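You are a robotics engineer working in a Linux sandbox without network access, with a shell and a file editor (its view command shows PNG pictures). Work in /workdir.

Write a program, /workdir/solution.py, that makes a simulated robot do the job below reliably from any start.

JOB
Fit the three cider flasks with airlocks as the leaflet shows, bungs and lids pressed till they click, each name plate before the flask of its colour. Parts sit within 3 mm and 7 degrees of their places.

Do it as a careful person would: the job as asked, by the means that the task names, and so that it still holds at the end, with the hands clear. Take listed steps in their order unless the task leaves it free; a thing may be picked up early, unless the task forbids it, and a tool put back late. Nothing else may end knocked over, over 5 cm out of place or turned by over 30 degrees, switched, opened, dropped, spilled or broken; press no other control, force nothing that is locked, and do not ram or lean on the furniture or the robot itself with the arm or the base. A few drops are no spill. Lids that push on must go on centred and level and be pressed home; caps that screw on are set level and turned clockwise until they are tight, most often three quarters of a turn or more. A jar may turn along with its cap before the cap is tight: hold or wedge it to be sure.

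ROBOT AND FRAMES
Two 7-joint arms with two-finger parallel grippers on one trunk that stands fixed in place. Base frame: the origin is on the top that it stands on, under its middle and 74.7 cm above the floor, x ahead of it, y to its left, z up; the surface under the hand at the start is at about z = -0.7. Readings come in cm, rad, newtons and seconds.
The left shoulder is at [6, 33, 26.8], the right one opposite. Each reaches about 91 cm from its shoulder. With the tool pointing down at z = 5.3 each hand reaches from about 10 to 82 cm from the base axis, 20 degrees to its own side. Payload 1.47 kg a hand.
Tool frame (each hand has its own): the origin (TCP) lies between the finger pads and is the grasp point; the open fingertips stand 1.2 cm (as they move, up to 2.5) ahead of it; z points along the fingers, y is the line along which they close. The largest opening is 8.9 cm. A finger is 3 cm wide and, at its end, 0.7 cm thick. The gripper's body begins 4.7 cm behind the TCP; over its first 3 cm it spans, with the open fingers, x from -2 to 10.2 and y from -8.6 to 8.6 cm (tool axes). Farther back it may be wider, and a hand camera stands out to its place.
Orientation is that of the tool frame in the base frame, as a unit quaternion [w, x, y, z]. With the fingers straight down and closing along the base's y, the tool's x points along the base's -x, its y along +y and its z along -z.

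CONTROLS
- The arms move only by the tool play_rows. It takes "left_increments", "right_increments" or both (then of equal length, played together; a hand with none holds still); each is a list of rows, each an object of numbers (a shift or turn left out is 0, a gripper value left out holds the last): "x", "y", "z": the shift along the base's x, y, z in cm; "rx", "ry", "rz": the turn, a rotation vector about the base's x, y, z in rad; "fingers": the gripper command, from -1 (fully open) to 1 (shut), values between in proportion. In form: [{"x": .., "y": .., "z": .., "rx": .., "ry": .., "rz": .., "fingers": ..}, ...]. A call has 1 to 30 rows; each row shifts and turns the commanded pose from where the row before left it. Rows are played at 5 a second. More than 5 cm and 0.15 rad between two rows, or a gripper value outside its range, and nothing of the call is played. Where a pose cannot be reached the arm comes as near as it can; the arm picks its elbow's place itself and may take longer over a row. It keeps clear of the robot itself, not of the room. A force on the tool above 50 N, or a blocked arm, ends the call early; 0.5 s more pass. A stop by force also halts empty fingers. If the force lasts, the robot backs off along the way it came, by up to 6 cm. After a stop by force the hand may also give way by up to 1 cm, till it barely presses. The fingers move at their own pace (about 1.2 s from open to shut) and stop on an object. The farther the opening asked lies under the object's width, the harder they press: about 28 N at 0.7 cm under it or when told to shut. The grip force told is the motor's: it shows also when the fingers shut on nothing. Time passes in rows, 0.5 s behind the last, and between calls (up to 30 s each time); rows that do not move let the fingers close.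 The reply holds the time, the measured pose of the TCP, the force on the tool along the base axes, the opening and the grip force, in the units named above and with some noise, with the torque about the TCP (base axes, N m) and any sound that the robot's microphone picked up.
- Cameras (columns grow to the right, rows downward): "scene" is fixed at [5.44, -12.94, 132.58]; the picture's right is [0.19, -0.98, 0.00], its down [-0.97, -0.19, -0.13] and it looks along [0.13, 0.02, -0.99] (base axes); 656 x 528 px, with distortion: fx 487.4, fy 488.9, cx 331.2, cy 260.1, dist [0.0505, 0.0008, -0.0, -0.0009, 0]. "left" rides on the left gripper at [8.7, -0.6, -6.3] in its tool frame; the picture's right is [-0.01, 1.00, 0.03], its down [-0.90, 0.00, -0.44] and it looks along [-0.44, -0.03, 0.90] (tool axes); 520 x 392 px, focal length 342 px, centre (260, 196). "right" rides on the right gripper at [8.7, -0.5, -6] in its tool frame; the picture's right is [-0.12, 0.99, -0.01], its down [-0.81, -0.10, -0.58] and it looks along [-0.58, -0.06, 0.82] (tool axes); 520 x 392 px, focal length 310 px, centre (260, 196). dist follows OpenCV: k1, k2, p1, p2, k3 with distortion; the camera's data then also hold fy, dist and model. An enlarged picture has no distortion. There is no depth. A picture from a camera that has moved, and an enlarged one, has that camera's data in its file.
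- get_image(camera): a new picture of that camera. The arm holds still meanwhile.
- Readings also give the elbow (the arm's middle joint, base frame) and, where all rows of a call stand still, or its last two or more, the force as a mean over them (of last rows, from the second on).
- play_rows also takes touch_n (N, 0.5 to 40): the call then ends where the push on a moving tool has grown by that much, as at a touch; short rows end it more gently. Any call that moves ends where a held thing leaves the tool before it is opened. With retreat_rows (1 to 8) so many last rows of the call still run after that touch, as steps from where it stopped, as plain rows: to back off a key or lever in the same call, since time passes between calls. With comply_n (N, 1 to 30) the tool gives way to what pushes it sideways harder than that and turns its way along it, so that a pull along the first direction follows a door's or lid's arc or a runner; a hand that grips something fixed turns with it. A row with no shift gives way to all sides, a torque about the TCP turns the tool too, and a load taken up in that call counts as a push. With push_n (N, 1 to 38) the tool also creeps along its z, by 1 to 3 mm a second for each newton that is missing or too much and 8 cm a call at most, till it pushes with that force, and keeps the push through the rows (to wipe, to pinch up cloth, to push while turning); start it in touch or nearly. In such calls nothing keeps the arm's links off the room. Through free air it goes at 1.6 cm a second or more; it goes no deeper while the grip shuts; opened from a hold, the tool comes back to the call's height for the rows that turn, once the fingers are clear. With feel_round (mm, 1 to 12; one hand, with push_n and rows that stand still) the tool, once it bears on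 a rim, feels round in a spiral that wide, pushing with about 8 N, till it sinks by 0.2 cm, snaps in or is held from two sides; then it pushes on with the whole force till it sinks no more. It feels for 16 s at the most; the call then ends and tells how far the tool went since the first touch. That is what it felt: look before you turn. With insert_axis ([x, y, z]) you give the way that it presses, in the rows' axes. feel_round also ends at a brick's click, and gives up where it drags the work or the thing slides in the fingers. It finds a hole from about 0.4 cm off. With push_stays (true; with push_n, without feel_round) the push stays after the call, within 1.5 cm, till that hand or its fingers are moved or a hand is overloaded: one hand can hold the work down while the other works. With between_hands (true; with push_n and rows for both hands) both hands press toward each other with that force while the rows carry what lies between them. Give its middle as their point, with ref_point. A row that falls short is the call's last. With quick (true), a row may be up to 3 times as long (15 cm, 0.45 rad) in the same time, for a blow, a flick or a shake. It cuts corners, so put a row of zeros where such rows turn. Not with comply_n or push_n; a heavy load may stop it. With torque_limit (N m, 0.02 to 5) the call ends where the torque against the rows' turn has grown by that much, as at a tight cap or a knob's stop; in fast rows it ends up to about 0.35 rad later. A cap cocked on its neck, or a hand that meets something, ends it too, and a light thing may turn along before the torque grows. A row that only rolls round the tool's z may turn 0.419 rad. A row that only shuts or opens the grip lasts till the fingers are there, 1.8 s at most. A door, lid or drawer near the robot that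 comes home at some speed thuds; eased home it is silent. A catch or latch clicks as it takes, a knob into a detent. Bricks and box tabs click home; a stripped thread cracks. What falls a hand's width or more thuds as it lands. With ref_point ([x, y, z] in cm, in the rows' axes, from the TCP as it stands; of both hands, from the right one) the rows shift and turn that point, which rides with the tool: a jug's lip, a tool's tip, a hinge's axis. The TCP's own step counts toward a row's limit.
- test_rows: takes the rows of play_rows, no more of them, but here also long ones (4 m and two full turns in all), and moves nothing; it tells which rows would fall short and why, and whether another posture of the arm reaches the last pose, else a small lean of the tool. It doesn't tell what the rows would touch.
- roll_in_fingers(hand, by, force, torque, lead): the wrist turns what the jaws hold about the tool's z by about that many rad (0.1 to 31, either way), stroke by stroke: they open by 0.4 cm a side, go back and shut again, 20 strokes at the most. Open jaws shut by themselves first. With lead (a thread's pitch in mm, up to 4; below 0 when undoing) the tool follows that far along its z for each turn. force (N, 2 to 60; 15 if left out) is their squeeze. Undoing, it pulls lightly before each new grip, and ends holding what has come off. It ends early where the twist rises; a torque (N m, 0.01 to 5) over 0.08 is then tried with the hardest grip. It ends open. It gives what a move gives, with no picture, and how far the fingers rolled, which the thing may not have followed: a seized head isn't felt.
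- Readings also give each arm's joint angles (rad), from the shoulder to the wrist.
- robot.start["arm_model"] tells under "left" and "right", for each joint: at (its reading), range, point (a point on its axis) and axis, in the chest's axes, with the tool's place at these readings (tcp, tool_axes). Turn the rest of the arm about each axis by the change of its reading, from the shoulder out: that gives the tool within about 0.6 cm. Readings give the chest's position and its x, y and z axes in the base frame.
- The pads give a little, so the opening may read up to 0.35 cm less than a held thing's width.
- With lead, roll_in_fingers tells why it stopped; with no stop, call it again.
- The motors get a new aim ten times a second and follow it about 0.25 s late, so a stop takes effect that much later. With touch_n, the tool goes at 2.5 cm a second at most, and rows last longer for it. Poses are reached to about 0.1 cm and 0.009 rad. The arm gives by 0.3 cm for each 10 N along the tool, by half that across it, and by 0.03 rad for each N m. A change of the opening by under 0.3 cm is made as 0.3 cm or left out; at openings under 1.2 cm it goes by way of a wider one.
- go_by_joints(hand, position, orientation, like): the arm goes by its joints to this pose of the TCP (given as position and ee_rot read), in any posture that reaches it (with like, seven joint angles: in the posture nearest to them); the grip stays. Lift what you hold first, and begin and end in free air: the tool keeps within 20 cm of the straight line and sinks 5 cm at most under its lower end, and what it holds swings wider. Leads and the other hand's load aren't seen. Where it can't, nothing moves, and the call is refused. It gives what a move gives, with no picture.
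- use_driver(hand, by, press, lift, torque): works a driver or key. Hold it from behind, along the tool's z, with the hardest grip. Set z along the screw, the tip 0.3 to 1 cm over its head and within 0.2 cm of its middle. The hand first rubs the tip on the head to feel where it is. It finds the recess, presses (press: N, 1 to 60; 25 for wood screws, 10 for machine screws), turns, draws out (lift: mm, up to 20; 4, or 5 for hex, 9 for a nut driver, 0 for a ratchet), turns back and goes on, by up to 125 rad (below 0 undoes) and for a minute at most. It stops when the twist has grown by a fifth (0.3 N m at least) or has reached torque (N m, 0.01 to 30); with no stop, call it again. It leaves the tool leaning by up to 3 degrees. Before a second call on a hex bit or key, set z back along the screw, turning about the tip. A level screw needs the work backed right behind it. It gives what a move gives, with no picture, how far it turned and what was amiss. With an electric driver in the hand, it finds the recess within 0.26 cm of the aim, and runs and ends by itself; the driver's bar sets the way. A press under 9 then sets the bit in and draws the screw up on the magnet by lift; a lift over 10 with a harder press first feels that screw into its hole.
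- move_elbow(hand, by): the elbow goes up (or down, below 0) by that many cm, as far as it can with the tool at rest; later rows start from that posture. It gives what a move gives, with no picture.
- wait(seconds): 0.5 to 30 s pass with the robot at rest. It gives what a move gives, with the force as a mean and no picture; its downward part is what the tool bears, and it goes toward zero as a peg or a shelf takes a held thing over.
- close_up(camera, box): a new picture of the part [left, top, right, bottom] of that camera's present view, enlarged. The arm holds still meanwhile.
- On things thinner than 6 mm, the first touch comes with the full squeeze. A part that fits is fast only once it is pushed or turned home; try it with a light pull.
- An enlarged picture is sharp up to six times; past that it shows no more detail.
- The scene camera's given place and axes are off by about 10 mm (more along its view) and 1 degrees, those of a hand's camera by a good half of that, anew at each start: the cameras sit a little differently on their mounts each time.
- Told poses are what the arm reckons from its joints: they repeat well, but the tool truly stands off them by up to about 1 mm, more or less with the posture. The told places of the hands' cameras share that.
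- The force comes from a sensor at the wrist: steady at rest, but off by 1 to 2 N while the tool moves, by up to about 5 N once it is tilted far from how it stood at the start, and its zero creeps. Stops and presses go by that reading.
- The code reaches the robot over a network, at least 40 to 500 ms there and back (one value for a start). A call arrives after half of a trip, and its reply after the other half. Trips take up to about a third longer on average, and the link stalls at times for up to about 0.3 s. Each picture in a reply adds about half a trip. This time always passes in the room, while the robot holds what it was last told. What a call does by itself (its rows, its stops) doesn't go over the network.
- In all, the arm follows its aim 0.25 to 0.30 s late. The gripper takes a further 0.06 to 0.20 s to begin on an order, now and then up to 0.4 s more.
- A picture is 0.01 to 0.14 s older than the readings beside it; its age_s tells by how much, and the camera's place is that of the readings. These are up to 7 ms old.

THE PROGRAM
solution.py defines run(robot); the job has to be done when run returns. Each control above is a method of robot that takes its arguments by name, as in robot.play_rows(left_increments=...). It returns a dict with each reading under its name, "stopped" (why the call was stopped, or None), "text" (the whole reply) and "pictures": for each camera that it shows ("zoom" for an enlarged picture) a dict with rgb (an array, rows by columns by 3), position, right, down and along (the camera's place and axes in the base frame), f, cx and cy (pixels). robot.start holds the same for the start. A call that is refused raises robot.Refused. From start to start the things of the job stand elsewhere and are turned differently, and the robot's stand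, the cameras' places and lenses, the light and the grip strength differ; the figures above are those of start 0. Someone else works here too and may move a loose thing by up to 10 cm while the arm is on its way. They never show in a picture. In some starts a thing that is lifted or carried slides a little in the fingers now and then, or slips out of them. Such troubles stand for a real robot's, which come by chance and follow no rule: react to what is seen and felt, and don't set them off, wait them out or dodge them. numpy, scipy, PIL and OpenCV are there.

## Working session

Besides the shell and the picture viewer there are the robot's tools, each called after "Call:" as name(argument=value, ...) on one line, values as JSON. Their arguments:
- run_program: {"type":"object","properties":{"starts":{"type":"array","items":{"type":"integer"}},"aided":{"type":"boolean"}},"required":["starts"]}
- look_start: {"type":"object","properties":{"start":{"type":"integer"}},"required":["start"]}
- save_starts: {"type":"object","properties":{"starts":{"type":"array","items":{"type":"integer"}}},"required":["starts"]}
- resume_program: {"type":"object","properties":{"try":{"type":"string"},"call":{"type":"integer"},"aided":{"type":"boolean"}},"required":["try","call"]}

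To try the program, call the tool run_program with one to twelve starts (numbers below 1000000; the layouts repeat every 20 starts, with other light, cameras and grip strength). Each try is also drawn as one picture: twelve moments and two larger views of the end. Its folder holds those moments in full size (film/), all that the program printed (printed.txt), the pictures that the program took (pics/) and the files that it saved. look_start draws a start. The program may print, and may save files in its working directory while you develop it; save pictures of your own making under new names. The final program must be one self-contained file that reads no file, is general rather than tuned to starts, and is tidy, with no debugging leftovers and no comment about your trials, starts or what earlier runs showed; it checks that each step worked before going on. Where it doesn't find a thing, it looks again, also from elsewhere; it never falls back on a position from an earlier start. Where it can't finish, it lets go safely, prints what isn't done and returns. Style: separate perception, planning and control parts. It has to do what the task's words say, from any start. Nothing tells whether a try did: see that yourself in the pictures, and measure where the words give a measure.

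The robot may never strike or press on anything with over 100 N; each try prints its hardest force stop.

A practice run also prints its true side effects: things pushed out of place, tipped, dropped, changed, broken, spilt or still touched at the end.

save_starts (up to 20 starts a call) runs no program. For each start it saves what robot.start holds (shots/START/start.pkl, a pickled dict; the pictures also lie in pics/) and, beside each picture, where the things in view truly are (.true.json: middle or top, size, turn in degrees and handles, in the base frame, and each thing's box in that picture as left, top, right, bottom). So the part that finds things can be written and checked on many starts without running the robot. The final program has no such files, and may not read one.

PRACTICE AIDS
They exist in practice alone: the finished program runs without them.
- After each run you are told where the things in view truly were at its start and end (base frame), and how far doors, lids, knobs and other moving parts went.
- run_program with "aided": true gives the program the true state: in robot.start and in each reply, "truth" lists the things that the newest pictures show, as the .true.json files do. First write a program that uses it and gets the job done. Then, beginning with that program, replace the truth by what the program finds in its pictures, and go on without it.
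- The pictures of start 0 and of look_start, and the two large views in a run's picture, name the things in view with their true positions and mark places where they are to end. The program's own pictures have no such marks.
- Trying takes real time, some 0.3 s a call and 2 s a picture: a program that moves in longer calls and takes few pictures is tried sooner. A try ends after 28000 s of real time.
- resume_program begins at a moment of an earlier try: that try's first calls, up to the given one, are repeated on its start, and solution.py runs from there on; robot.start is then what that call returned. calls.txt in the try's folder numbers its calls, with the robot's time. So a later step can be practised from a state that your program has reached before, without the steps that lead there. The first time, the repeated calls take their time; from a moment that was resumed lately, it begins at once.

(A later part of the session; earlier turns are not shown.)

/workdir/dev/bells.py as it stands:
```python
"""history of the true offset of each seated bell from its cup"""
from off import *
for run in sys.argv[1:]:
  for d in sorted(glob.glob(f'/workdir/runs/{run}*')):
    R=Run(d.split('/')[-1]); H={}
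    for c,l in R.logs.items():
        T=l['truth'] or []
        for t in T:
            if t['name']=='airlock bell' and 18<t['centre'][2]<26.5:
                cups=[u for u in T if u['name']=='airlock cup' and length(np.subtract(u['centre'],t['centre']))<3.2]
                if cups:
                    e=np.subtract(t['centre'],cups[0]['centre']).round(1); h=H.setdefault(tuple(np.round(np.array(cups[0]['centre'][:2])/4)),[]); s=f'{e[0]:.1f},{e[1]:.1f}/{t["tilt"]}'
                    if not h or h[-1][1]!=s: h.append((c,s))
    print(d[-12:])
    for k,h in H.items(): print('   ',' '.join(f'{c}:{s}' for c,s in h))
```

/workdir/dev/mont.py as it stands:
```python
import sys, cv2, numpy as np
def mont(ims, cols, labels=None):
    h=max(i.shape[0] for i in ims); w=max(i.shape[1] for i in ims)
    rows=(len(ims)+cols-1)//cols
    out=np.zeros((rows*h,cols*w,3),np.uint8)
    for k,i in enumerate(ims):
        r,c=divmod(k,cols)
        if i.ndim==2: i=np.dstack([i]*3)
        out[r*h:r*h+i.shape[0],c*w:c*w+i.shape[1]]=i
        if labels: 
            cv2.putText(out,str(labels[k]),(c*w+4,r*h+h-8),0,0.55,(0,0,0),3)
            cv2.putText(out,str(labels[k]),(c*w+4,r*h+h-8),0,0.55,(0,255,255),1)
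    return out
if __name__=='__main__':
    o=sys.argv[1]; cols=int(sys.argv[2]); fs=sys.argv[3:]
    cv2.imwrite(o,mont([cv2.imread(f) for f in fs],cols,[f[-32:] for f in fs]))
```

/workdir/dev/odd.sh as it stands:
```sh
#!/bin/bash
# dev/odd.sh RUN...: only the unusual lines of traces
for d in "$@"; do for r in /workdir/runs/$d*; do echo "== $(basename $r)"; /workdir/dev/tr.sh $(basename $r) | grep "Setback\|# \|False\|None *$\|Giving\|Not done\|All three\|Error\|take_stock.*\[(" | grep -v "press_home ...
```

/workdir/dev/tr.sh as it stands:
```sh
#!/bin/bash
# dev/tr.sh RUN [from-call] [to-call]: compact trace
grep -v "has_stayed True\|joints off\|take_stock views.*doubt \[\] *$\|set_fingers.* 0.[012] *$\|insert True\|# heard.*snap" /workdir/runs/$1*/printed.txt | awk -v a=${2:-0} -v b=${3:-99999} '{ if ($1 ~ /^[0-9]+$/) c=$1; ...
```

```bash
cd /workdir/dev; python bells.py 039; ./odd.sh 039_start120; ./odd.sh 039_start122; ./odd.sh 039_start128
```

```text
039_start120
    348:-0.1,-0.1/0 439:-0.2,0.0/0
    378:0.1,-0.1/0 469:0.0,-0.2/0
    402:0.0,-0.1/0
039_start122
    371:0.0,0.0/0
    399:-0.1,0.0/0
    442:0.2,-0.1/0
039_start128
    340:0.2,0.1/0 431:0.1,0.0/0
    367:0.0,0.0/0
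    390:0.0,0.0/0
== 039_start120
 24 41 take_stock views 10 missing [('yellow', 1)] doubt [yellow@[51.13 -59.58 2.29]/0 cup@[62.85 1.29 3.44]/164] (35s)
Setback: the bung is not home.
Setback: the cup does not lie as it was seen.
All three flasks are fitted.
 # calls 504 pics 75 sim 797 robot wall 933 own 77
== 039_start122
 22 34 take_stock views 10 missing [('green', 1)] doubt [green@[32.1 -68.08 2.27]/0 lid@[32.92 -45.92 0.64]/0 cup@[22.15 -2.21 1.4
 # stop 154 stopped in row 10 (right hand): it sank and bears again, or is held from two sides
 # stop 171 stopped in row 6 (right hand): the held thing left the tool
 # heard 171 thud
Setback: the bung has left the fingers.
 177 318 take_stock views 2 missing [('bung', 1)] doubt [bung@[49.01 -8.56 1.55]/90] 
 179 321 take_stock views 3 missing [('bung', 1)] doubt [bung@[48.98 -8.52 1.55]/90] 
 181 325 take_stock views 4 missing [('bung', 1)] doubt [bung@[49.03 -8.57 1.55]/90] 
 339 585 has_stayed False 
Setback: the bell has been moved.
Setback: the fingers have not closed on the bell.
All three flasks are fitted.
 # calls 550 pics 84 sim 886 robot wall 1050 own 93
== 039_start128
 27 59 take_stock views 10 missing [('red', 1)] doubt [red@[41.76 -41.13 2.62]/0] (39s)
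 # stop 59 stopped in row 10 (right hand): it sank and bears again, or is held from two sides
 # stop 113 stopped in row 10 (right hand): it sank and bears again, or is held from two sides
 # stop 302 stopped in row 1 (right hand): the held thing left the tool
Setback: the bell has left the fingers.
All three flasks are fitted.
 # calls 489 pics 71 sim 951 robot wall 1088 own 77
```

```bash
cd /workdir; cat src/28_near.py
```

```text
# ======================================================================================
# Perception: close looks
# ======================================================================================


def second_thoughts(part, like, view, world):
    """A part and its likeness, or another account of it that fits a close view clearly better."""
    rivals = dict(accounts(part.shape, part.middle, [view], world))
    askew, askew_like = propped_up([part, *rivals], [view], world)
    doubt = 1.5 if is_upright(part) and not world.has_loss_near(part.middle) else 1.15
    best = max([(part, 1.15 * like), *rivals.items(), (askew, askew_like / doubt)], key=lambda pair: pair[1])[0]
    return best, likeness(best, [view], world)


def follow_up(world, view, wanted):
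    """Corrects a wanted part and the things near it by a fresh view, and forgets those that are gone."""
    colour_chances(view, world)
    for thing in sorted(world.loose, key=view.zoom, reverse=True):
        needed = 0.25 if thing is wanted else 0.7
        if view.zoom(thing) > 10 and share_shown(thing, [view], world.screens()) > needed:
            is_part = thing.shape in KINDS
            can_turn = not (is_part and thing.shape.is_round and abs(thing.pose[2, 2]) > 0.8)
            seen, score = best_fit([thing], [view], world.screens(), sliding(0.4, 0.25 / thing.radius * can_turn))
            seen = right_way_round(seen, [view]) if thing is wanted else seen
            score = likeness(seen, [view], world) if is_part else score
            if thing is wanted and score < SURE_LIKENESS:
                seen, score = second_thoughts(seen, score, view, world.without(thing))
            if score < LEAST_LIKENESS:
                world.lose(thing)
            elif is_part:
                thing.pose = seen.pose


def has_stayed(part, view, world):
    """Whether a part is, for all that a view shows, where it was seen a moment ago."""
    if share_shown(part, [view], world.screens()) < 0.25:
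        return True
    colour_chances(view, world)
    seen, _ = best_fit([part], [view], world.screens(), sliding(0.3))
    return length(seen.middle - part.middle) < 0.6 and likeness(seen, [view], world) > LEAST_LIKENESS / 2


def squeezed(part, view):
    """A held part as it looks: the fingers flatten a rubber bung."""
    if part.shape is not BUNG:
        return part
    closing = inverse(part.pose) @ view.tool[:, 1]
    flattening = 1 - (view.arm.opening + PAD_GIVE) / np.ptp(part.corners @ view.tool[:3, 1])
    return replace(part, shape=BUNG.carried(np.eye(4) - flattening * np.outer(closing, closing)))


def find_held(part, view):
    """A part in the fingers, which may have slid or swung from where it was taken.

    The simplest account that fits is preferred. The size of a hard round part tells its distance, too.
    """
    if view.arm.opening < EDGE_ON_WIDTH:
        return part
    x, y, z = view.tool[:3, :3].T
    model, across = squeezed(part, view), unit(np.cross(y, part.middle - view.eye))
    steady, score = best_fit([model], [view], (), freedom([0.15 * across, 0.1 * y], 0.002 * np.eye(3)))
    slid, slid_score = best_fit([model], [view], (), freedom([0.6 * x, 0.1 * y, 0.6 * z], 0.002 * np.eye(3)))
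    swung, swung_score = best_fit([model, slid], [view], (), freedom([0.6 * x, 0.1 * y, 0.6 * z], [0.2 * y]))
    has_slid = slid_score > 1.2 * score or abs((steady.middle - model.middle) @ across) > 0.2
    held = slid if has_slid and slid_score > 0.95 * score else steady
    held = swung if swung_score > 1.2 * max(score, slid_score) else held
    if part.shape in (CUP, BELL, LID):
        held = settle(held, [view], (), freedom(0.3 * np.eye(3)), (2.5, 1.5, 1.2, 1.0))
    return replace(part, pose=held.pose)


def assembly(world):
    """The rack and what has been fitted to it, as one thing; the bells are hidden in their cups."""
    shapes = [RACK] + [kind.carried(shifted((FLASK_XS[flask], *kind.seat)))
                       for kind, flask in world.fitted if kind is not BELL]
    whole = Shape("assembly", [solid for shape in shapes for solid in shape.solids],
                  [mark for shape in shapes for mark in shape.marks])
    return replace(world.rack, shape=whole)


def find_standing(plate, view, world):
    """A plate that is known to stand upright between the fingers, but not how far along them."""
    colour_chances(view, world)
    along, across, _ = plate.pose[:3, :3].T
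    guesses = [replace(plate, pose=shifted(shift * along) @ plate.pose) for shift in (0.0, -0.8, 0.8)]
    return best_fit(guesses, [view], (), freedom([0.5 * along, 0.1 * across]))[0]


def find_seated(seat, view, world):
    """The part that a view shows at or next to a seat, or None. In doubt it stands upright."""
    colour_chances(view, world)
    offset = rack_offset(view, world, seat)
    expected = [replace(seat, pose=offset @ seat.pose)]
    upright, score = best_fit(expected, [view], world.screens(), sliding(0.25))
    cocked, cocked_score = best_fit(expected, [view], world.screens(), freedom(0.3 * np.eye(3), 0.15 * np.eye(3)))
    part = cocked if cocked_score > 1.25 * score else upright
    return replace(part, pose=inverse(offset) @ part.pose) if likeness(part, [view], world) > LEAST_LIKENESS else None


def rack_offset(view, world, part):
    """The motion that takes the rack from where it is thought to be to where a view shows it behind a part.

    For a bell or a lid, only its cup counts. Down at the plates, too little is in view to tell the height.
    """
    if part.shape in (BELL, LID):
        cups = [world.seat(CUP, flask) for flask in range(len(FLASK_XS))]
        landmark, free = min(cups, key=lambda cup: length(cup.middle - part.middle)), sliding(0.2)
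    else:
        landmark = assembly(world)
        free = freedom(0.2 * np.eye(3), 0.004 * np.eye(3)) if part.shape in AIRLOCK else sliding(0.15, 0.004)
    return fit(landmark, [view], [part], free).pose @ inverse(landmark.pose)
```

```bash
cd /workdir/dev; for s in 120 122 128; do echo == $s; awk '/next_transfer/{on=($0~/ bell@/)} on&&/next_transfer|find_held|rack_offset|centre|find_seated/' ../runs/039_start$s/printed.txt | cut -c1-110; done; cat cc.py; cat centre_test.py | head -40
```

```text
== 120
 324  552 next_transfer ======== right bell@[20.04  4.    1.3 ]/0 w2.6 tilt 0->0 seat True q[ 1.21  0.09 -0.  
 340  575 find_held moved [-0.06  0.01  0.06] 0.1deg err[ 0.03  0.11 -0.05]/0 
 340  575 rack_offset [0.04 0.14 0.  ] 
 344  581 centre [-0.02  0.02  0.09] 
 348  584 rack_offset [0.06 0.12 0.  ] 
 348  584 find_seated [-0.1   0.05  0.  ]/0 err[-0.07  0.04  0.04]/0 
 349  585 next_transfer ======== right bell@[51.87 -3.98  1.3 ]/0 w2.6 tilt 0->0 seat True q[ 0.56  0.48 -0.  
 365  607 find_held moved [-0.09 -0.02  0.07] 0.1deg err[-0.1   0.12  0.  ]/0 
 365  607 rack_offset [-0.05  0.05  0.  ] 
 374  617 centre [ 0.01 -0.05 -0.05] 
 378  620 rack_offset [-0.05  0.09  0.  ] 
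 378  620 find_seated [-0.01 -0.07  0.  ]/0 err[-0.06  0.03  0.04]/0 
 379  621 next_transfer ======== right bell@[ 47.43 -73.92   1.3 ]/0 w2.6 tilt 0->0 seat True q[-0.78  0.59 -0
 396  647 find_held moved [-0.03 -0.01  0.04] 0.1deg err[0.04 0.07 0.02]/0 
 396  647 rack_offset [0.06 0.02 0.  ] 
 398  651 centre [ 0.01 -0.02  0.09] 
 402  654 rack_offset [0.06 0.   0.  ] 
 402  654 find_seated [ 0.03 -0.02  0.  ]/0 err[-0.07  0.07  0.04]/0 
== 122
 333  571 next_transfer ======== left bell@[12.41 16.56  1.31]/0 w2.4 tilt 15->15 seat True q[ 1.15 -0.5   0.1
 348  601 next_transfer ======== right bell@[19.17 19.23  1.3 ]/0 w2.4 tilt 15->15 seat True q[ 0.76  0.54  0.
 364  626 find_held moved [0.06 0.06 0.15] 0.1deg err[ 0.03 -0.01 -0.13]/0 
 364  626 rack_offset [0.02 0.05 0.  ] 
 367  631 centre [0.02 0.   0.08] 
 371  634 rack_offset [0.09 0.04 0.  ] 
 371  634 find_seated [-0.01 -0.04  0.  ]/0 err[-0.03  0.   -0.08]/0 
 372  635 next_transfer ======== right bell@[13.29 -1.82  1.31]/0 w2.4 tilt 0->0 seat True q[ 1.34 -0.12 -0.  
 388  658 find_held moved [-0.04  0.05  0.21] 0.1deg err[ 0.14 -0.06 -0.16]/0 
 388  658 rack_offset [0.09 0.09 0.  ] 
 395  666 centre [0.03 0.02 0.02] 
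 399  669 rack_offset [0.11 0.08 0.  ] 
 399  669 find_seated [-0.03 -0.06  0.  ]/0 err[ 0.06 -0.11 -0.08]/0 
 400  670 next_transfer ======== right bell@[ 21.61 -58.61   1.31]/0 w2.4 tilt 15->15 seat True q[-0.04 -0.23 
 417  698 next_transfer ======== right bell@[ 22.34 -58.39   1.3 ]/0 w2.4 tilt 15->15 seat True q[-0.47 -0.02 
 433  724 find_held moved [-0.02  0.07  0.16] 0.0deg err[-0.17  0.1  -0.14]/0 
 433  724 rack_offset [ 0.   -0.02 -0.  ] 
 438  730 centre [-0.02  0.01  0.02] 
 442  733 rack_offset [-0.01 -0.02  0.  ] 
 442  733 find_seated [ 0.09 -0.03  0.  ]/0 err[-0.15  0.1  -0.08]/0 
== 128
 292  598 next_transfer ======== right bell@[23.93 34.79  1.58]/0 w2.4 tilt 30->30 seat True q[ 1.06  0.75  0.
 312  645 next_transfer ======== left bell@[24.43 34.88  1.58]/0 w2.4 tilt 15->15 seat True q[-0.16 -0.46  0.1
 328  678 find_held moved [ 0.02  0.07 -0.24] 0.1deg err[-0.04  0.11  0.19]/0 
 328  678 rack_offset [-0.1   0.04 -0.  ] 
 336  690 centre [-0.03  0.02  0.01] 
 340  694 rack_offset [-0.1   0.05 -0.  ] 
 340  694 find_seated [ 0.07  0.06 -0.  ]/0 err[-0.04  0.03  0.11]/0 
 341  696 next_transfer ======== right bell@[14.01 11.21  1.58]/0 w2.4 tilt 0->0 seat True q[1.39 0.23 0.   2.
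 360  733 find_held moved [ 0.04  0.07 -0.32] 0.1deg err[ 0.03 -0.12  0.32]/0 
 360  733 rack_offset [ 0.01 -0.17 -0.  ] 
 363  739 centre [ 0.02 -0.    0.04] 
 367  743 rack_offset [ 0.04 -0.18 -0.  ] 
 367  743 find_seated [-0.05 -0.03 -0.  ]/0 err[ 0.02 -0.02  0.11]/0 
 368  745 next_transfer ======== right bell@[52.29 -3.16  1.58]/0 w2.4 tilt 0->0 seat True q[0.57 0.51 0.   1.
 384  772 find_held moved [ 0.05  0.07 -0.3 ] 0.2deg err[-0.01 -0.13  0.3 ]/0 
 384  772 rack_offset [-0.09 -0.09 -0.  ] 
 386  777 centre [-0.01  0.01  0.04] 
 390  781 rack_offset [-0.07 -0.07 -0.  ] 
 390  781 find_seated [-0.08 -0.01 -0.  ]/0 err[ 0.02 -0.08  0.11]/0 
from off import *
R=Run(sys.argv[1]); C=R.L['calls']
args=list(map(int,sys.argv[2:]))
for a,b in zip(args[::2],args[1::2]):
  for j in range(a-1,b):
    n,k,r=C[j]
    if not isinstance(r,dict): continue
    h='left' if ('left_increments' in k or k.get('hand')=='left' or k.get('camera')=='left') else 'right'
    if h+'_position' not in r: print(j+1,n); continue
    p=np.array(r[h+'_position'])
    T={t['name'].split()[-1]:t for t in r.get('truth') or [] if length((t['centre']-p)[:2])<3.5 and t['centre'][2]>12}
    rows=k.get(h+'_increments')
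    s=''
    if rows: s=str([round(sum(x.get(key,0) for x in rows),2) for key in 'xyz'])+f' n{len(rows)} t{k.get("touch_n")}'
    print(j+1,n[:4],h[0],s,p,'F',r[h+'_force'],'w',r[h+'_gripper_width'],r.get('heard') or '',' '.join(f"{a}{t['centre']}/{t['tilt']}" for a,t in T.items()))
  print()
from off import *
def each():
    R=None
    for D in pickle.load(open('/workdir/data/centre.pkl','rb')):
        if R is None or not R.dir.endswith(D['run']): R=Run(D['run'])
        w=R.world(D['c']); v=R.view(D['c']); p=Thing(SH[D['prior'][0]],*D['prior'][1:])
        i=min(range(3),key=lambda i:length((w.seat(CUP,i).middle-p.middle)[:2]))
        y=v.tool[:3,1]; y=unit(y*(1,1,0)); x=np.cross(y,-Z)
        yield D,w,v,p,i,np.array([x,y,Z]).T
def report(f):
    E={LID:[],BELL:[]}
    for D,w,v,p,i,A in each():
        held,cup=f(w,v,p,i); eh=(held.middle-D['held'])@A; ec=(cup.middle-D['cup'])@A; E[p.shape].append(np.r_[eh,ec,eh-ec])
        print(D['run'][-3:],D['c'],p.shape.name[:3],v.arm.side[0],'tilt%3d'%np.degrees(np.arccos(-v.tool[2,2].clip(-1,1))),'held',eh,'cup',ec,'diff',eh-ec,'*'*int(length((eh-ec)[:2])/.05))
    for k,e in E.items(): e=np.array(e); print(k.name,'mean',e.mean(0).round(3),'\n    sd',e.std(0).round(3),'rms',np.sqrt((e[:,6:8]**2).sum(1).mean()).round(3))
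def now(w,v,p,i):
    held=find_held(p,v); cup=w.seat(CUP,i); return held,replace(cup,pose=rack_offset(v,w,held)@cup.pose)
if __name__=='__main__': np.set_printoptions(precision=3,formatter={'float':lambda x:'%+.2f'%x}); report(now)
```

```bash
cd /workdir/dev; cat centre_cases.py; sed -n '/^def calibrate/,/^def /p' ../src/2*.py; sed -n '/^def settle/,/^def /p;/^def fit/,/^def /p;/^def freedom/,/^def best/p' ../src/20*.py
```

```text
"""collects the looks at held lids and bells over their cups, with the truth"""
from off import *
from held_test import cases
out=[]
for d in sorted(glob.glob('/workdir/runs/02[2-58]_*')+glob.glob('/workdir/runs/0[3-9]*')+glob.glob('/workdir/runs/029*')):
    run=d.split('/')[-1]
    try: R=Run(run)
    except Exception: continue
    if R.L['calls'][0][0]=='old' or not R.L['log'][0]['truth']: continue
    C=R.L['calls']
    for c,w,v,p,t,slide in cases(run):
        if p.shape not in (LID,BELL) or p.middle[2]<20: continue
        a=v.arm; offs=[]; cups=[]
        for j in range(c-3,c+1):
            r=C[j][2]
            if not isinstance(r,dict) or 'left_position' not in r or j<c-1 and 0: continue
            T=r.get('truth') or []; a.read(r)
            tt=[x for x in T if NAMES.get(x['name']) is p.shape and length(x['centre']-a.tool[:3,3])<4.5]
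            if tt: offs.append(carried(inverse(a.tool),tt[0]['centre']))
        offs.append(carried(inverse(v.tool),t))
        for j in range(c-1,min(c+6,len(C))):
            r=C[j][2]
            if isinstance(r,dict): cups+=[x['centre'] for x in r.get('truth') or [] if x['name']=='airlock cup' and length((x['centre']-p.middle)[:2])<2]
        if not cups: continue
        out.append(dict(run=run,c=c,prior=(p.shape.name,p.pose,p.scale),held=carried(v.tool,np.mean(offs,0)),cup=np.mean(cups,0),slide=slide))
pickle.dump(out,open('/workdir/data/centre.pkl','wb')); print(len(out))
def calibrate(landmark, views, screens, rise=0.4):
    """Corrects the cameras' mounts so that all views agree on a standing landmark, and returns it.

    Its height may be off by about rise.
    """
    arms = list({view.arm: None for view in views})
    usual, free = np.array([0.5, 0.5, 0.5, 0.01, 0.01, 0.01]), sliding(1.2, 0.05, rise, 0.04)
    for leeway, width in ((1.2, 3), (0.8, 3), (0.5, 2), (0, 4), (0, 2), (0, 1.5), (0, 1.2)):
        errors = [np.concatenate(difference(np.eye(4), arm.mount_error)) / usual for arm in arms]
        pull = -np.concatenate([*errors, np.zeros(len(free))])
        normal = np.eye(len(pull))
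        for view in views:
            loose = sliding(leeway, 0.02 * leeway, leeway)
            change = best_change(landmark, [view], screens, loose, 2.0) if leeway else np.zeros(7)
            trace = Trace(landmark, view, screens, int(3 * width + 40 * leeway))
            offsets, merits = trace.matches(width, change)
            rates = np.hstack([trace.camera_rates * usual, trace.thing_rates @ free.T])
            columns = np.r_[6 * arms.index(view.arm) + np.arange(6), -len(free):0]
            weighted = rates.T * merits / EDGE_NOISE ** 2
            normal[np.ix_(columns, columns)] += weighted @ rates
            pull[columns] += weighted @ offsets
        steps = np.linalg.solve(normal, pull)
        for arm, step in zip(arms, steps[:-len(free)].reshape(-1, 6) * usual):
            arm.mount_error = arm.mount_error @ shifted(step[:3]) @ turned(step[3:])
        landmark = varied(landmark, steps[-len(free):] @ free)
    return landmark


# ======================================================================================
# Perception: finding the things on the table
# ======================================================================================

MAP_CORNER = np.array([-40.0, -120.0, 0.0])
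MAP_SIZE = np.array([170, 240])


@dataclass
class World:
    """What is known of the bench and the things on it."""

    rack: Thing = None
    fixtures: list = field(default_factory=list)
    loose: list = field(default_factory=list)
    fitted: dict = field(default_factory=dict)  # by kind and flask
    losses: list = field(default_factory=list)  # places where something has gone missing

    @property
    def table(self):
        return self.rack.pose[2, 3] if self.rack else -0.5

    def over_bench(self, points):
        """Whether each point is over the bench and clear of its borders."""
        return np.all(np.abs(carried(inverse(self.rack.pose), points) - BENCH.middle)[..., :2] < BENCH.solids[0].half[:2] - 3, axis=-1)

    def bench_grid(self, pitch):
        """Points on the bench, clear of its borders."""
        (left, front, _), (right, back, _) = BENCH.corners.min(axis=0) + 4, BENCH.corners.max(axis=0) - 4
        x, y = np.meshgrid(np.arange(left, right + 1, pitch), np.arange(front, back + 1, pitch))
        return carried(self.rack.pose, np.stack([x, y, 0 * x], axis=-1))

    def floor_at(self, spot):
        """The height of the bench at a spot, or that of the low thing which stands there."""
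        heights = self.table + np.arange(0, 6, 0.1)
        column = spot * (1, 1, 0) + np.outer(heights + 0.05, Z)
        room = np.min([thing.distance(column) for thing in [self.rack, *self.parts(BLOCK, REST)]], axis=0)
        return heights[np.argmax(room > 0)]

    def things(self, but=()):
        known = [self.rack, *self.fixtures, *self.loose, *self.fitted.values()]
        return [thing for thing in known if thing and thing not in but]

    def screens(self):
        """The things that can hide something on the bench."""
        return [thing for thing in self.things() if thing.shape is not WALL]

    def parts(self, *kinds):
        return [thing for thing in self.loose if thing.shape in kinds]

    def missing(self, shape):
        """How many things of a shape have yet to be found."""
        return (len(FLASK_XS) if shape in AIRLOCK else 1) - sum(thing.shape is shape for thing in self.things())

    def without(self, thing):
        return replace(self, loose=[other for other in self.loose if other is not thing])

    def admit(self, things):
        """Takes in things, in their order, as long as any of their shape are missing."""
        for thing in things:
            if self.missing(thing.shape) and thing not in self.loose:
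                self.loose.append(thing)

    def lose(self, thing):
        self.loose = self.without(thing).loose
        self.losses.append(np.append(thing.middle[:2], self.table + 2))

    def has_loss_near(self, spot):
        return any(length(spot - loss) < 20 for loss in self.losses)

    def seat(self, kind, flask):
        """A part of a kind as it is to end up at a flask."""
        return replace(self.rack, shape=kind,
                       pose=self.rack.pose @ shifted(self.rack.scale * np.array([FLASK_XS[flask], *kind.seat])))


def mean_of_views(layers, weights):
def freedom(shifts=(), turns=(), growth=0.0):
    """The ways in which a thing may be off: rows of shift, turn and growth, each as large as is usual."""
    rows = [[*shift, 0, 0, 0, 0] for shift in shifts] + [[0, 0, 0, *turn, 0] for turn in turns]
    rows = np.array(rows + [[0, 0, 0, 0, 0, 0, growth]])
    return rows[rows.any(axis=1)]


def sliding(shift, turn=0.0, rise=0.0, growth=0.0):
    """The freedom of a thing that stands on something level."""
    return freedom([shift * X, shift * Y, rise * Z], [turn * Z], growth)


def varied(thing, change):
    middle = thing.middle
    pose = shifted(middle + change[:3]) @ turned(change[3:6]) @ shifted(-middle) @ thing.pose
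    return replace(thing, pose=pose, scale=thing.scale * np.exp(change[6]))


class Trace:
    """The edges of a thing that a view shows, and the picture's edges across each of them."""

    def __init__(self, thing, view, screens, reach):
        points, tangents = thing.edges(view.eye, 4 / view.zoom(thing))
        screens = [screen for screen in (*screens, view.fingers) if screen.shape is not thing.shape
                   or length(screen.middle - thing.middle) > 0.5 * thing.radius]
        shown = view.shows(points, screens)
        self.share_shown = shown.sum() / max(len(shown), 1)
        points, tangents = points[shown], tangents[shown]
        pixels = view.project(points)
        along = unit(view.project(points + 0.01 * tangents) - pixels)
        across = along[:, ::-1] * (1, -1)
        rates = np.einsum("nij,nj->ni", view.project(points[:, None] + 0.01 * np.eye(3)) - pixels[:, None], across) / 0.01
        growth = np.einsum("ni,ni->n", points - thing.pose[:3, 3], rates)
        self.thing_rates = np.column_stack([rates, np.cross(points - thing.middle, rates), growth])
        axes = view.pose[:3, :3]
        self.camera_rates = -np.hstack([rates @ axes, np.cross(points - view.eye, rates) @ axes])
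        self.strengths = self.offsets = np.zeros((0, 2 * reach + 1), np.float32)
        if len(points):
            self.find_edges(view.rgb, view.chances.get(thing.shape), pixels, along, across, reach)

    def find_edges(self, rgb, chances, pixels, along, across, reach):
        """Edges count less where the thing's colour is on neither side of them."""
        steps = np.arange(-reach - 2, reach + 3)
        lines = pixels[:, None] + steps[:, None] * across[:, None]
        before, on, after = (sampled(rgb, lines + side * along[:, None]) for side in (-1, 0, 1))
        colours = (before + on + after) / 3
        slopes = length(colours[:, 2:] - colours[:, :-2])
        left, middle, right = slopes[:, :-2], slopes[:, 1:-1], slopes[:, 2:]
        peaks = (middle > left) & (middle >= right)
        contrast = np.maximum(middle - length(after - before)[:, 2:-2], 0) / (length(colours[:, 2:-2]) + 40)
        self.strengths = peaks * contrast / (contrast + EDGE_CONTRAST)
        if chances is not None:
            self.strengths *= ramp(cv2.dilate(sampled(chances, lines), np.ones((1, 7), np.uint8)), -0.2, 0.5)[:, 2:-2]
        self.offsets = steps[2:-2] + peaks * (right - left) / np.maximum(2 * (2 * middle - left - right), 1e-6)

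    def matches(self, width, change=np.zeros(7)):
        """For each sample, the offset and the merit of the best edge within about width px of where a change puts it."""
        expected = (self.thing_rates @ change)[:, None]
        merits = self.strengths * np.exp(-0.5 * ((self.offsets - expected) / width) ** 2)
        best = np.arange(len(merits)), merits.argmax(axis=1)
        return self.offsets[best], merits[best]


def best_change(thing, views, screens, free, finest):
def settle(thing, views, screens, free, widths=(2.5, 1.5, 1.2)):
    """Draws a thing that is nearly right onto the edges of the pictures, by least squares."""
    for width in widths:
        traces = [Trace(thing, view, screens, int(3 * width)) for view in views]
        offsets, merits = np.hstack([trace.matches(width) for trace in traces])
        rates = np.vstack([trace.thing_rates for trace in traces]) @ free.T
        weighted = rates.T * merits / EDGE_NOISE ** 2
        thing = varied(thing, np.linalg.solve(weighted @ rates + np.eye(len(free)), weighted @ offsets) @ free)
    return thing


def model_blur(thing, views):
def fit(thing, views, screens, free, blur=1.0):
    """Searches for a thing within its freedom; with more blur, the views may disagree more."""
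    blur *= model_blur(thing, views)
    rough = varied(thing, best_change(thing, views, screens, free, blur))
    return settle(rough, views, screens, free, np.multiply((2.5, 1.5, 1.2), blur))


def support(thing, views, screens, blur=1.0):
```

```bash
cd /workdir/dev; timeout 500 python centre_cases.py; timeout 300 python centre_test.py > ../tmp/ct.txt; tail -60 ../tmp/ct.txt
```

```text
111
109 283 bel r tilt  0 held [-0.10 -0.03 -0.11] cup [-0.08 -0.07 +0.05] diff [-0.02 +0.04 -0.15] 
109 309 bel l tilt  0 held [-0.15 -0.00 +0.14] cup [-0.20 -0.03 +0.05] diff [+0.05 +0.03 +0.09] *
109 335 bel r tilt  0 held [-0.08 -0.06 -0.07] cup [-0.04 -0.04 +0.05] diff [-0.04 -0.03 -0.11] 
109 359 lid r tilt  0 held [-0.01 -0.07 -0.13] cup [-0.05 -0.10 +0.02] diff [+0.04 +0.02 -0.14] 
109 382 lid r tilt  0 held [-0.08 -0.06 -0.12] cup [-0.08 -0.10 +0.02] diff [+0.00 +0.04 -0.13] 
109 405 lid r tilt  0 held [-0.04 -0.05 -0.12] cup [-0.01 +0.00 +0.03] diff [-0.03 -0.05 -0.15] *
111 389 bel l tilt 45 held [-0.00 -0.00 +0.08] cup [-0.05 +0.05 +0.03] diff [+0.05 -0.05 +0.05] *
111 415 bel r tilt 14 held [-0.06 -0.02 -0.02] cup [-0.08 -0.07 +0.03] diff [+0.02 +0.05 -0.05] *
111 439 bel r tilt 15 held [-0.11 -0.05 -0.11] cup [-0.08 -0.04 +0.03] diff [-0.02 -0.01 -0.13] 
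111 463 lid r tilt  0 held [-0.07 -0.01 +0.01] cup [-0.11 +0.02 +0.01] diff [+0.04 -0.03 -0.01] 
111 486 lid r tilt  0 held [-0.11 -0.00 -0.04] cup [-0.11 +0.03 +0.03] diff [-0.00 -0.03 -0.07] 
111 511 lid l tilt 15 held [-0.10 -0.01 -0.03] cup [-0.13 +0.00 +0.03] diff [+0.03 -0.01 -0.06] 
113 338 bel l tilt  0 held [+0.01 -0.01 -0.06] cup [-0.05 +0.01 -0.05] diff [+0.06 -0.02 -0.01] *
113 362 bel l tilt  0 held [-0.02 -0.00 -0.08] cup [-0.10 +0.03 -0.05] diff [+0.08 -0.03 -0.03] *
113 386 bel l tilt  0 held [-0.03 -0.01 -0.08] cup [-0.03 -0.01 -0.05] diff [-0.01 -0.00 -0.03] 
113 427 lid l tilt  0 held [-0.01 +0.00 -0.09] cup [+0.05 -0.06 -0.05] diff [-0.07 +0.07 -0.04] *
113 450 lid l tilt  0 held [-0.01 -0.01 -0.12] cup [+0.07 -0.08 -0.05] diff [-0.08 +0.08 -0.07] **
113 475 lid l tilt  0 held [+0.02 +0.01 -0.10] cup [+0.00 -0.06 -0.05] diff [+0.02 +0.07 -0.05] *
114 459 lid r tilt  0 held [-0.01 -0.05 -0.08] cup [-0.05 -0.02 -0.06] diff [+0.04 -0.03 -0.02] 
117 344 bel l tilt  0 held [-0.04 -0.04 -0.16] cup [-0.00 -0.04 -0.02] diff [-0.04 +0.00 -0.14] 
117 370 bel r tilt  0 held [-0.04 +0.08 -0.04] cup [-0.02 +0.13 -0.02] diff [-0.02 -0.05 -0.02] *
117 394 bel r tilt  0 held [-0.01 +0.06 -0.01] cup [+0.04 +0.10 -0.02] diff [-0.06 -0.04 +0.01] *
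117 418 lid r tilt  0 held [-0.02 +0.09 -0.03] cup [+0.02 +0.05 -0.02] diff [-0.04 +0.03 -0.01] *
117 445 lid r tilt  0 held [+0.01 +0.04 +0.01] cup [-0.01 +0.10 -0.02] diff [+0.03 -0.06 +0.03] *
117 472 lid r tilt 14 held [-0.03 +0.06 -0.04] cup [+0.04 +0.07 -0.02] diff [-0.07 -0.01 -0.02] *
118 302 bel r tilt  0 held [-0.18 -0.00 -0.04] cup [-0.19 -0.01 +0.01] diff [+0.01 +0.00 -0.05] 
118 326 bel r tilt  0 held [-0.16 +0.00 -0.03] cup [-0.19 -0.05 +0.01] diff [+0.03 +0.05 -0.04] *
118 350 bel r tilt  0 held [-0.17 +0.02 -0.03] cup [-0.13 -0.04 +0.01] diff [-0.05 +0.06 -0.03] *
118 374 lid r tilt 14 held [-0.12 -0.01 -0.05] cup [-0.12 -0.04 +0.01] diff [-0.00 +0.03 -0.06] 
118 399 lid r tilt  0 held [-0.16 -0.02 -0.01] cup [-0.13 -0.07 +0.01] diff [-0.03 +0.05 -0.02] *
118 424 lid r tilt  0 held [-0.13 -0.02 +0.02] cup [-0.15 -0.02 +0.01] diff [+0.03 -0.01 +0.01] 
119 363 bel l tilt 14 held [-0.04 +0.12 -0.01] cup [-0.07 +0.14 +0.01] diff [+0.02 -0.02 -0.02] 
119 387 bel l tilt 14 held [-0.03 +0.08 +0.03] cup [-0.01 +0.18 +0.01] diff [-0.03 -0.10 +0.02] *
119 413 bel r tilt 15 held [-0.24 -0.19 +0.04] cup [-0.20 -0.14 +0.01] diff [-0.04 -0.05 +0.03] *
119 437 bel r tilt 15 held [-0.12 -0.19 -0.02] cup [-0.05 -0.26 +0.01] diff [-0.07 +0.07 -0.03] *
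119 463 lid l tilt 14 held [-0.02 +0.13 +0.05] cup [-0.04 +0.13 +0.01] diff [+0.02 -0.00 +0.04] 
119 490 lid r tilt  0 held [-0.16 -0.16 -0.01] cup [-0.17 -0.16 +0.01] diff [+0.01 -0.00 -0.02] 
119 516 lid r tilt  0 held [-0.17 -0.19 -0.01] cup [-0.17 -0.16 +0.01] diff [+0.00 -0.03 -0.02] 
120 340 bel r tilt  0 held [-0.10 -0.02 -0.01] cup [-0.03 +0.04 -0.00] diff [-0.07 -0.06 -0.01] *
120 365 bel r tilt  0 held [-0.11 -0.00 +0.02] cup [-0.04 -0.02 -0.00] diff [-0.07 +0.02 +0.02] *
120 396 bel r tilt  0 held [-0.06 -0.01 +0.06] cup [+0.01 +0.04 -0.00] diff [-0.07 -0.05 +0.06] *
120 419 lid r tilt  0 held [-0.10 -0.01 +0.01] cup [-0.01 +0.02 -0.00] diff [-0.09 -0.03 +0.01] *
120 451 lid r tilt  0 held [-0.07 -0.02 +0.00] cup [-0.10 -0.03 -0.00] diff [+0.02 +0.01 +0.00] 
120 481 lid r tilt  0 held [-0.07 +0.01 +0.03] cup [+0.02 +0.09 -0.00] diff [-0.09 -0.08 +0.03] **
122 364 bel r tilt 15 held [-0.02 +0.03 -0.11] cup [+0.04 +0.07 -0.01] diff [-0.06 -0.04 -0.10] *
122 388 bel r tilt  0 held [-0.08 +0.02 -0.10] cup [-0.08 +0.06 -0.01] diff [-0.00 -0.04 -0.09] 
122 433 bel r tilt 14 held [-0.16 +0.03 -0.12] cup [-0.04 +0.01 -0.01] diff [-0.11 +0.02 -0.11] **
122 461 lid l tilt 15 held [+0.02 +0.10 -0.13] cup [-0.02 +0.09 -0.01] diff [+0.04 +0.01 -0.12] 
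122 501 lid r tilt  0 held [-0.04 +0.10 -0.14] cup [+0.02 +0.02 -0.01] diff [-0.06 +0.08 -0.13] **
122 534 lid r tilt 15 held [-0.02 +0.06 -0.21] cup [+0.03 +0.02 -0.01] diff [-0.04 +0.04 -0.20] *
128 328 bel l tilt 15 held [-0.13 -0.01 +0.23] cup [-0.09 -0.07 +0.11] diff [-0.04 +0.05 +0.12] *
128 360 bel r tilt  0 held [-0.03 +0.14 +0.31] cup [-0.08 +0.16 +0.11] diff [+0.05 -0.02 +0.21] 
128 384 bel r tilt  0 held [-0.09 +0.11 +0.33] cup [-0.10 +0.12 +0.11] diff [+0.01 -0.01 +0.22] 
128 407 lid r tilt 15 held [+0.04 +0.12 +0.29] cup [+0.03 +0.14 +0.11] diff [+0.01 -0.02 +0.18] 
128 443 lid l tilt  0 held [-0.05 +0.03 +0.28] cup [+0.00 +0.01 +0.11] diff [-0.05 +0.02 +0.17] *
128 473 lid l tilt  0 held [-0.00 +0.00 +0.34] cup [-0.01 -0.00 +0.11] diff [+0.00 +0.01 +0.23] 
lid mean [-0.05 +0.00 -0.02 -0.04 -0.00 +0.01 -0.01 +0.01 -0.03] 
    sd [+0.05 +0.06 +0.10 +0.06 +0.07 +0.04 +0.04 +0.04 +0.08] rms 0.057
bell mean [-0.08 +0.00 -0.01 -0.07 +0.01 +0.01 -0.01 -0.00 -0.02] 
    sd [+0.05 +0.06 +0.10 +0.06 +0.07 +0.04 +0.05 +0.04 +0.07] rms 0.063
```

```bash
cd /workdir; ls runs | grep -E "start(5|16|25|36|45|56|65|76|85|96|105|116)$"; cat dev/off.py
```

```text
013_start65
014_start76
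import sys,pickle,time,glob,re; sys.path.insert(0,'/workdir/dev')
from lib import *
import lib
from mont import mont
np.set_printoptions(suppress=True,precision=2,linewidth=170)
def load(run,sel=None):
    L=pickle.load(open(run+'/log.pkl','rb')); A={s:Arm(s,L['start']) for s in('left','right')}; V=[]; T={}
    for i,l in enumerate(L['log']):
        if sel is not None and i not in sel: continue
        for a in A.values(): a.read(l['state'])
        a=A[l['cam']]; o=A['left' if l['cam']=='right' else 'right']
        v=View(l['pic'],a,np.vstack([MAST,a.link_spheres(a.posture),o.spheres(o.posture)])); v.tag=l['tag']; v.truth=l.get('truth'); v.state=l['state']; V.append(v)
        for t in l.get('truth') or []: T[t['name'],tuple(np.round(t['centre'][:2]))]=t
    return A,V,list(T.values())
def draw(v,things,screens=(),k=1,mask=False):
    im=cv2.resize(v.rgb[...,::-1].astype(np.uint8),None,fx=k,fy=k,interpolation=cv2.INTER_CUBIC if k>1 else cv2.INTER_AREA)
    if mask: cv2.drawContours(im,cv2.findContours(cv2.resize(np.uint8(np.isfinite(v.robot_distance)),None,fx=k,fy=k),1,1)[0],-1,(255,255,0),1)
    for t in things:
        if t is None: continue
        if not any(s.spacing for s in t.shape.solids): P=t.to_world(np.linspace((-100,0,0),(100,0,0),200))
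        else: P,_=t.edges(v.eye)
        P=P[v.shows(P,[s for s in screens if s is not t])]
        for u in (v.project(P)+.5)*k-.5: cv2.circle(im,tuple(np.int32(u*16).tolist()),12 if k>1 else 8,(255,0,255),-1,cv2.LINE_AA,4)
    return im
def crop(v,t,things,size=200,screens=()):
    c=v.project(t.middle); r=max(12,1.35*t.radius*v.focal/length(t.middle-v.eye)); k=size/2/r
    M=np.array([[k,0,size/2-k*c[0]],[0,k,size/2-k*c[1]]]); im=cv2.warpAffine(v.rgb[...,::-1].astype(np.uint8),M,(size,size),flags=cv2.INTER_CUBIC)
    for t in things:
        P,_=t.edges(v.eye); P=P[v.shows(P,[s for s in (*screens,v.fingers) if s.shape is not t.shape])]
        for u in v.project(P)@M[:,:2].T+M[:,2]: cv2.circle(im,tuple(np.int32(u*16).tolist()),10,(255,0,255),-1,cv2.LINE_AA,4)
    return im
def err(a): s,t=difference(np.eye(4),a.mount_error); return np.r_[s,np.degrees(t)]
def yaw(t): return np.degrees(np.arctan2(t.pose[1,0],t.pose[0,0]))
def save(ims,cols,labels=None,f='a'): cv2.imwrite(f'/workdir/tmp/{f}.jpg',mont(ims,cols,labels))
NAMES={'airlock cup':CUP,'airlock bell':BELL,'rubber bung':BUNG,'airlock lid':LID,'red name plate':PLATES[0],'yellow name plate':PLATES[1],'green name plate':PLATES[2],'slotted block':BLOCK,'airlock rest':REST}
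SCALES={0:1.065,1:.923,2:.981,3:.959,4:1.013,5:1.032,6:.933,7:.928,8:.959,9:1.076,10:.928,11:1.004,12:.946,13:1.047,14:1.0,15:1.043,16:1.0,17:.975,18:.969,19:1.004}
def true_things(T,s):
    out=[]
    for t in T:
        if t['name'] in NAMES and t['tilt']<3:
            out.append(Thing(NAMES[t['name']],shifted((*t['centre'][:2],t['foot_top_z'][0]))@turned(Z,np.radians(t['yaw'])),s))
    return out
def surveys(): return sorted(glob.glob('/workdir/runs/01[234]_*'),key=lambda r:int(r.split('start')[-1])%20)
def thing_of(t,s,table):
    n=t['name']; Y_=turned(Z,np.radians(t['yaw']))
    if n=='leaflet': return Thing(LEAFLET,shifted((*t['centre'][:2],table))@Y_@shifted((0,-t['size'][1]/2,0)),t['size'][0]/43)
    sh=NAMES[n]
    return Thing(sh,shifted(t['centre'])@Y_@turned(X,np.radians(t['tilt']))@shifted(-s*sh.middle),s)
def true_world(n,run=None):
    A,V,T=load(run or surveys()[n]); P,s,E=pickle.load(open('/workdir/data/racks.pkl','rb'))[n]
    for k in A: A[k].mount_error=E[k]
    w=World(Thing(RACK,P,s)); w.fixtures=[Thing(WALL,P),Thing(MAST_FOOT,np.eye(4))]+[Thing(ARM_FOOT,shifted((*a.shoulder[:2],0))) for a in A.values()]
    dz=w.table-np.median([t['foot_top_z'][0] for t in T if 'plate' not in t['name']])
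    for t in T:
        th=thing_of(t,s,w.table-dz); th.pose=shifted(dz*Z)@th.pose; w.loose.append(th)
    return w,A,V
def tilt(g): return int(round(np.degrees(np.arccos(np.clip(-g.pose[2,2],-1,1))*(1 if g.pose[2,0]<0 else -1))))
SH={s.name:s for s in (RACK,BLOCK,REST,LEAFLET,ARM_FOOT,WALL,*KINDS)}
def full_world(n):
    """true world, completed by found furniture and the found direction of lying cups"""
    w,A,V=true_world(n)
    for name,P,s in pickle.load(open(f'/workdir/data/found{n}.pkl','rb')):
        t=Thing(SH[name],P,s)
        if t.shape not in KINDS and w.missing(t.shape) and (n,t.shape)!=(14,REST): w.loose.append(t)
        for p in w.parts(CUP):
            if t.shape is CUP and not is_upright(p) and length(p.middle-t.middle)<1.5 and p.pose[:3,2]@P[:3,2]<0: p.pose=shifted(p.middle)@turned(Z,np.pi)@shifted(-p.middle)@p.pose
    for a in A.values(): a.parking=parking(w,a)
    return w,A,V
SH[MAST_FOOT.name]=MAST_FOOT
def replay(run,call):
    """world as last dumped before a call, the arms, and the views by call number"""
    run=glob.glob(f'/workdir/runs/{run}*')[0]; L=pickle.load(open(run+'/log.pkl','rb')); A,V,_=load(run); W=L['worlds']; D=W[max([k for k in W if k<=call] or [min(W)])]
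    mk=lambda t:Thing(SH[t[0]],t[1],t[2]); w=World(mk(D['rack'])); w.loose=[mk(t) for t in D['loose']]
    w.fixtures=[Thing(ARM_FOOT,shifted((*a.shoulder[:2],0))) for a in A.values()]+[Thing(MAST_FOOT,np.eye(4)),Thing(WALL,w.rack.pose)]
    for n,i in D['fitted']: w.fitted[SH[n],i]=w.seat(SH[n],i)
    st=[c[2] for c in L['calls'][:call] if 'left_position' in c[2]][-1]
    for k,a in A.items(): a.mount_error=D['mount'][k]; a.parking=parking(w,a); a.read(st)
    return w,A,{int(v.tag[1:]):v for v in V},L
def calls(L,a,b):
    for i in range(a,b+1):
        n,k,r=L['calls'][i-1]
        if n=='get_image' or isinstance(r,str): print(i,n,r if isinstance(r,str) else ''); continue
        h=k.get('hand') or ('left' if 'left_increments' in k else 'right'); rows=k.get(h+'_increments',[])
        print(i,n[:4],h[0],len(rows),np.array([sum(x.get(c,0) for x in rows) for c in 'xyz']),{a:b for a,b in k.items() if a in('touch_n','push_n')},'t',r['t'],r[h+'_position'],'F',r[h+'_force'],'w',r[h+'_gripper_width'],r[h+'_gripper_force'],(r['stopped'] or '')[:90],r.get('heard',''))
def tl(p): return int(round(np.degrees(np.arccos(p.pose[2,2].clip(-1,1)))))
class Run:
    """lazy access to a traced run"""
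    def __init__(s,run):
        s.dir=glob.glob(f'/workdir/runs/{run}*')[0]; s.L=L=pickle.load(open(s.dir+'/log.pkl','rb')); s.txt=open(s.dir+'/printed.txt').read()
        s.A={k:Arm(k,L['start']) for k in('left','right')}; s.logs={int(l['tag'][1:]):l for l in L['log']}
    def world(s,call):
        W=s.L['worlds']; D=W[max([k for k in W if k<=call] or [min(W)])]; mk=lambda t:Thing(SH[t[0]],t[1],t[2]); w=World(mk(D['rack'])); w.loose=[mk(t) for t in D['loose']]
        w.fixtures=[Thing(ARM_FOOT,shifted((*a.shoulder[:2],0))) for a in s.A.values()]+[Thing(MAST_FOOT,np.eye(4)),Thing(WALL,w.rack.pose)]
        for n,i in D['fitted']: w.fitted[SH[n],i]=w.seat(SH[n],i)
        for k,a in s.A.items(): a.mount_error=D['mount'][k]
        return w
    def arms(s,call):
        w=s.world(call); st=[c[2] for c in s.L['calls'][:call] if 'left_position' in c[2]][-1]
        for a in s.A.values(): a.parking=parking(w,a); a.read(st)
        return list(s.A.values())
    def view(s,c):
        l=s.logs[c]
        for a in s.A.values(): a.read(l['state'])
        a=s.A[l['cam']]; o=s.A['left' if l['cam']=='right' else 'right']
        v=View(l['pic'],a,np.vstack([MAST,a.link_spheres(a.posture),o.spheres(o.posture)])); v.truth=l.get('truth'); return v
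    def pics(s,cs,cols=3,k=.8): save([cv2.resize(s.logs[c]['pic']['rgb'][...,::-1],None,fx=k,fy=k,interpolation=cv2.INTER_AREA) for c in cs],cols,cs)
    def lines(s,name): return [(int(m[1]),SH[m[2]],np.array(m[3].split(),float),int(m[4])) for m in re.finditer(rf'^ *(\d+) +\d+ {name} (.*?)@\[(.*?)\]/(\d+)',s.txt,re.M)]
```

Call:
look_start(start=16)

```text
t: 0.0
left_position: [38.34, -7.84, 37.45]
left_ee_rot: [-0.001, 0.001, 1.0, 0.0]
left_force: [0.0, 0.0, 0.0]
left_wrist_torque: [0.0, 0.0, 0.0]
left_gripper_width: 8.88
left_gripper_force: 0.2
left_joint angles: [0.812, 0.171, 0.103, 1.412, -0.016, 1.559, -2.231]
left_elbow: [12.59, 25.3, 54.8]
right_position: [6.8, -73.04, 38.36]
right_ee_rot: [0.0, 0.0, 1.0, 0.0]
right_force: [0.0, 0.0, 0.0]
right_wrist_torque: [0.0, 0.0, 0.0]
right_gripper_width: 8.88
right_gripper_force: 0.1
right_joint angles: [-1.511, -0.246, -0.031, 1.852, -0.007, 1.536, 1.599]
right_elbow: [5.7, -30.99, 56.5]
chest position: [-0.0, -0.0, 26.81]
chest axes: [[1.0, -0.0004, 0.0], [0.0004, 1.0, 0.0], [0.0, 0.0, 1.0]]
pictures: runs/040_start16/pics/000_scene.png, runs/040_start16/pics/000_right.png, runs/040_start16/pics/000_left.png
```

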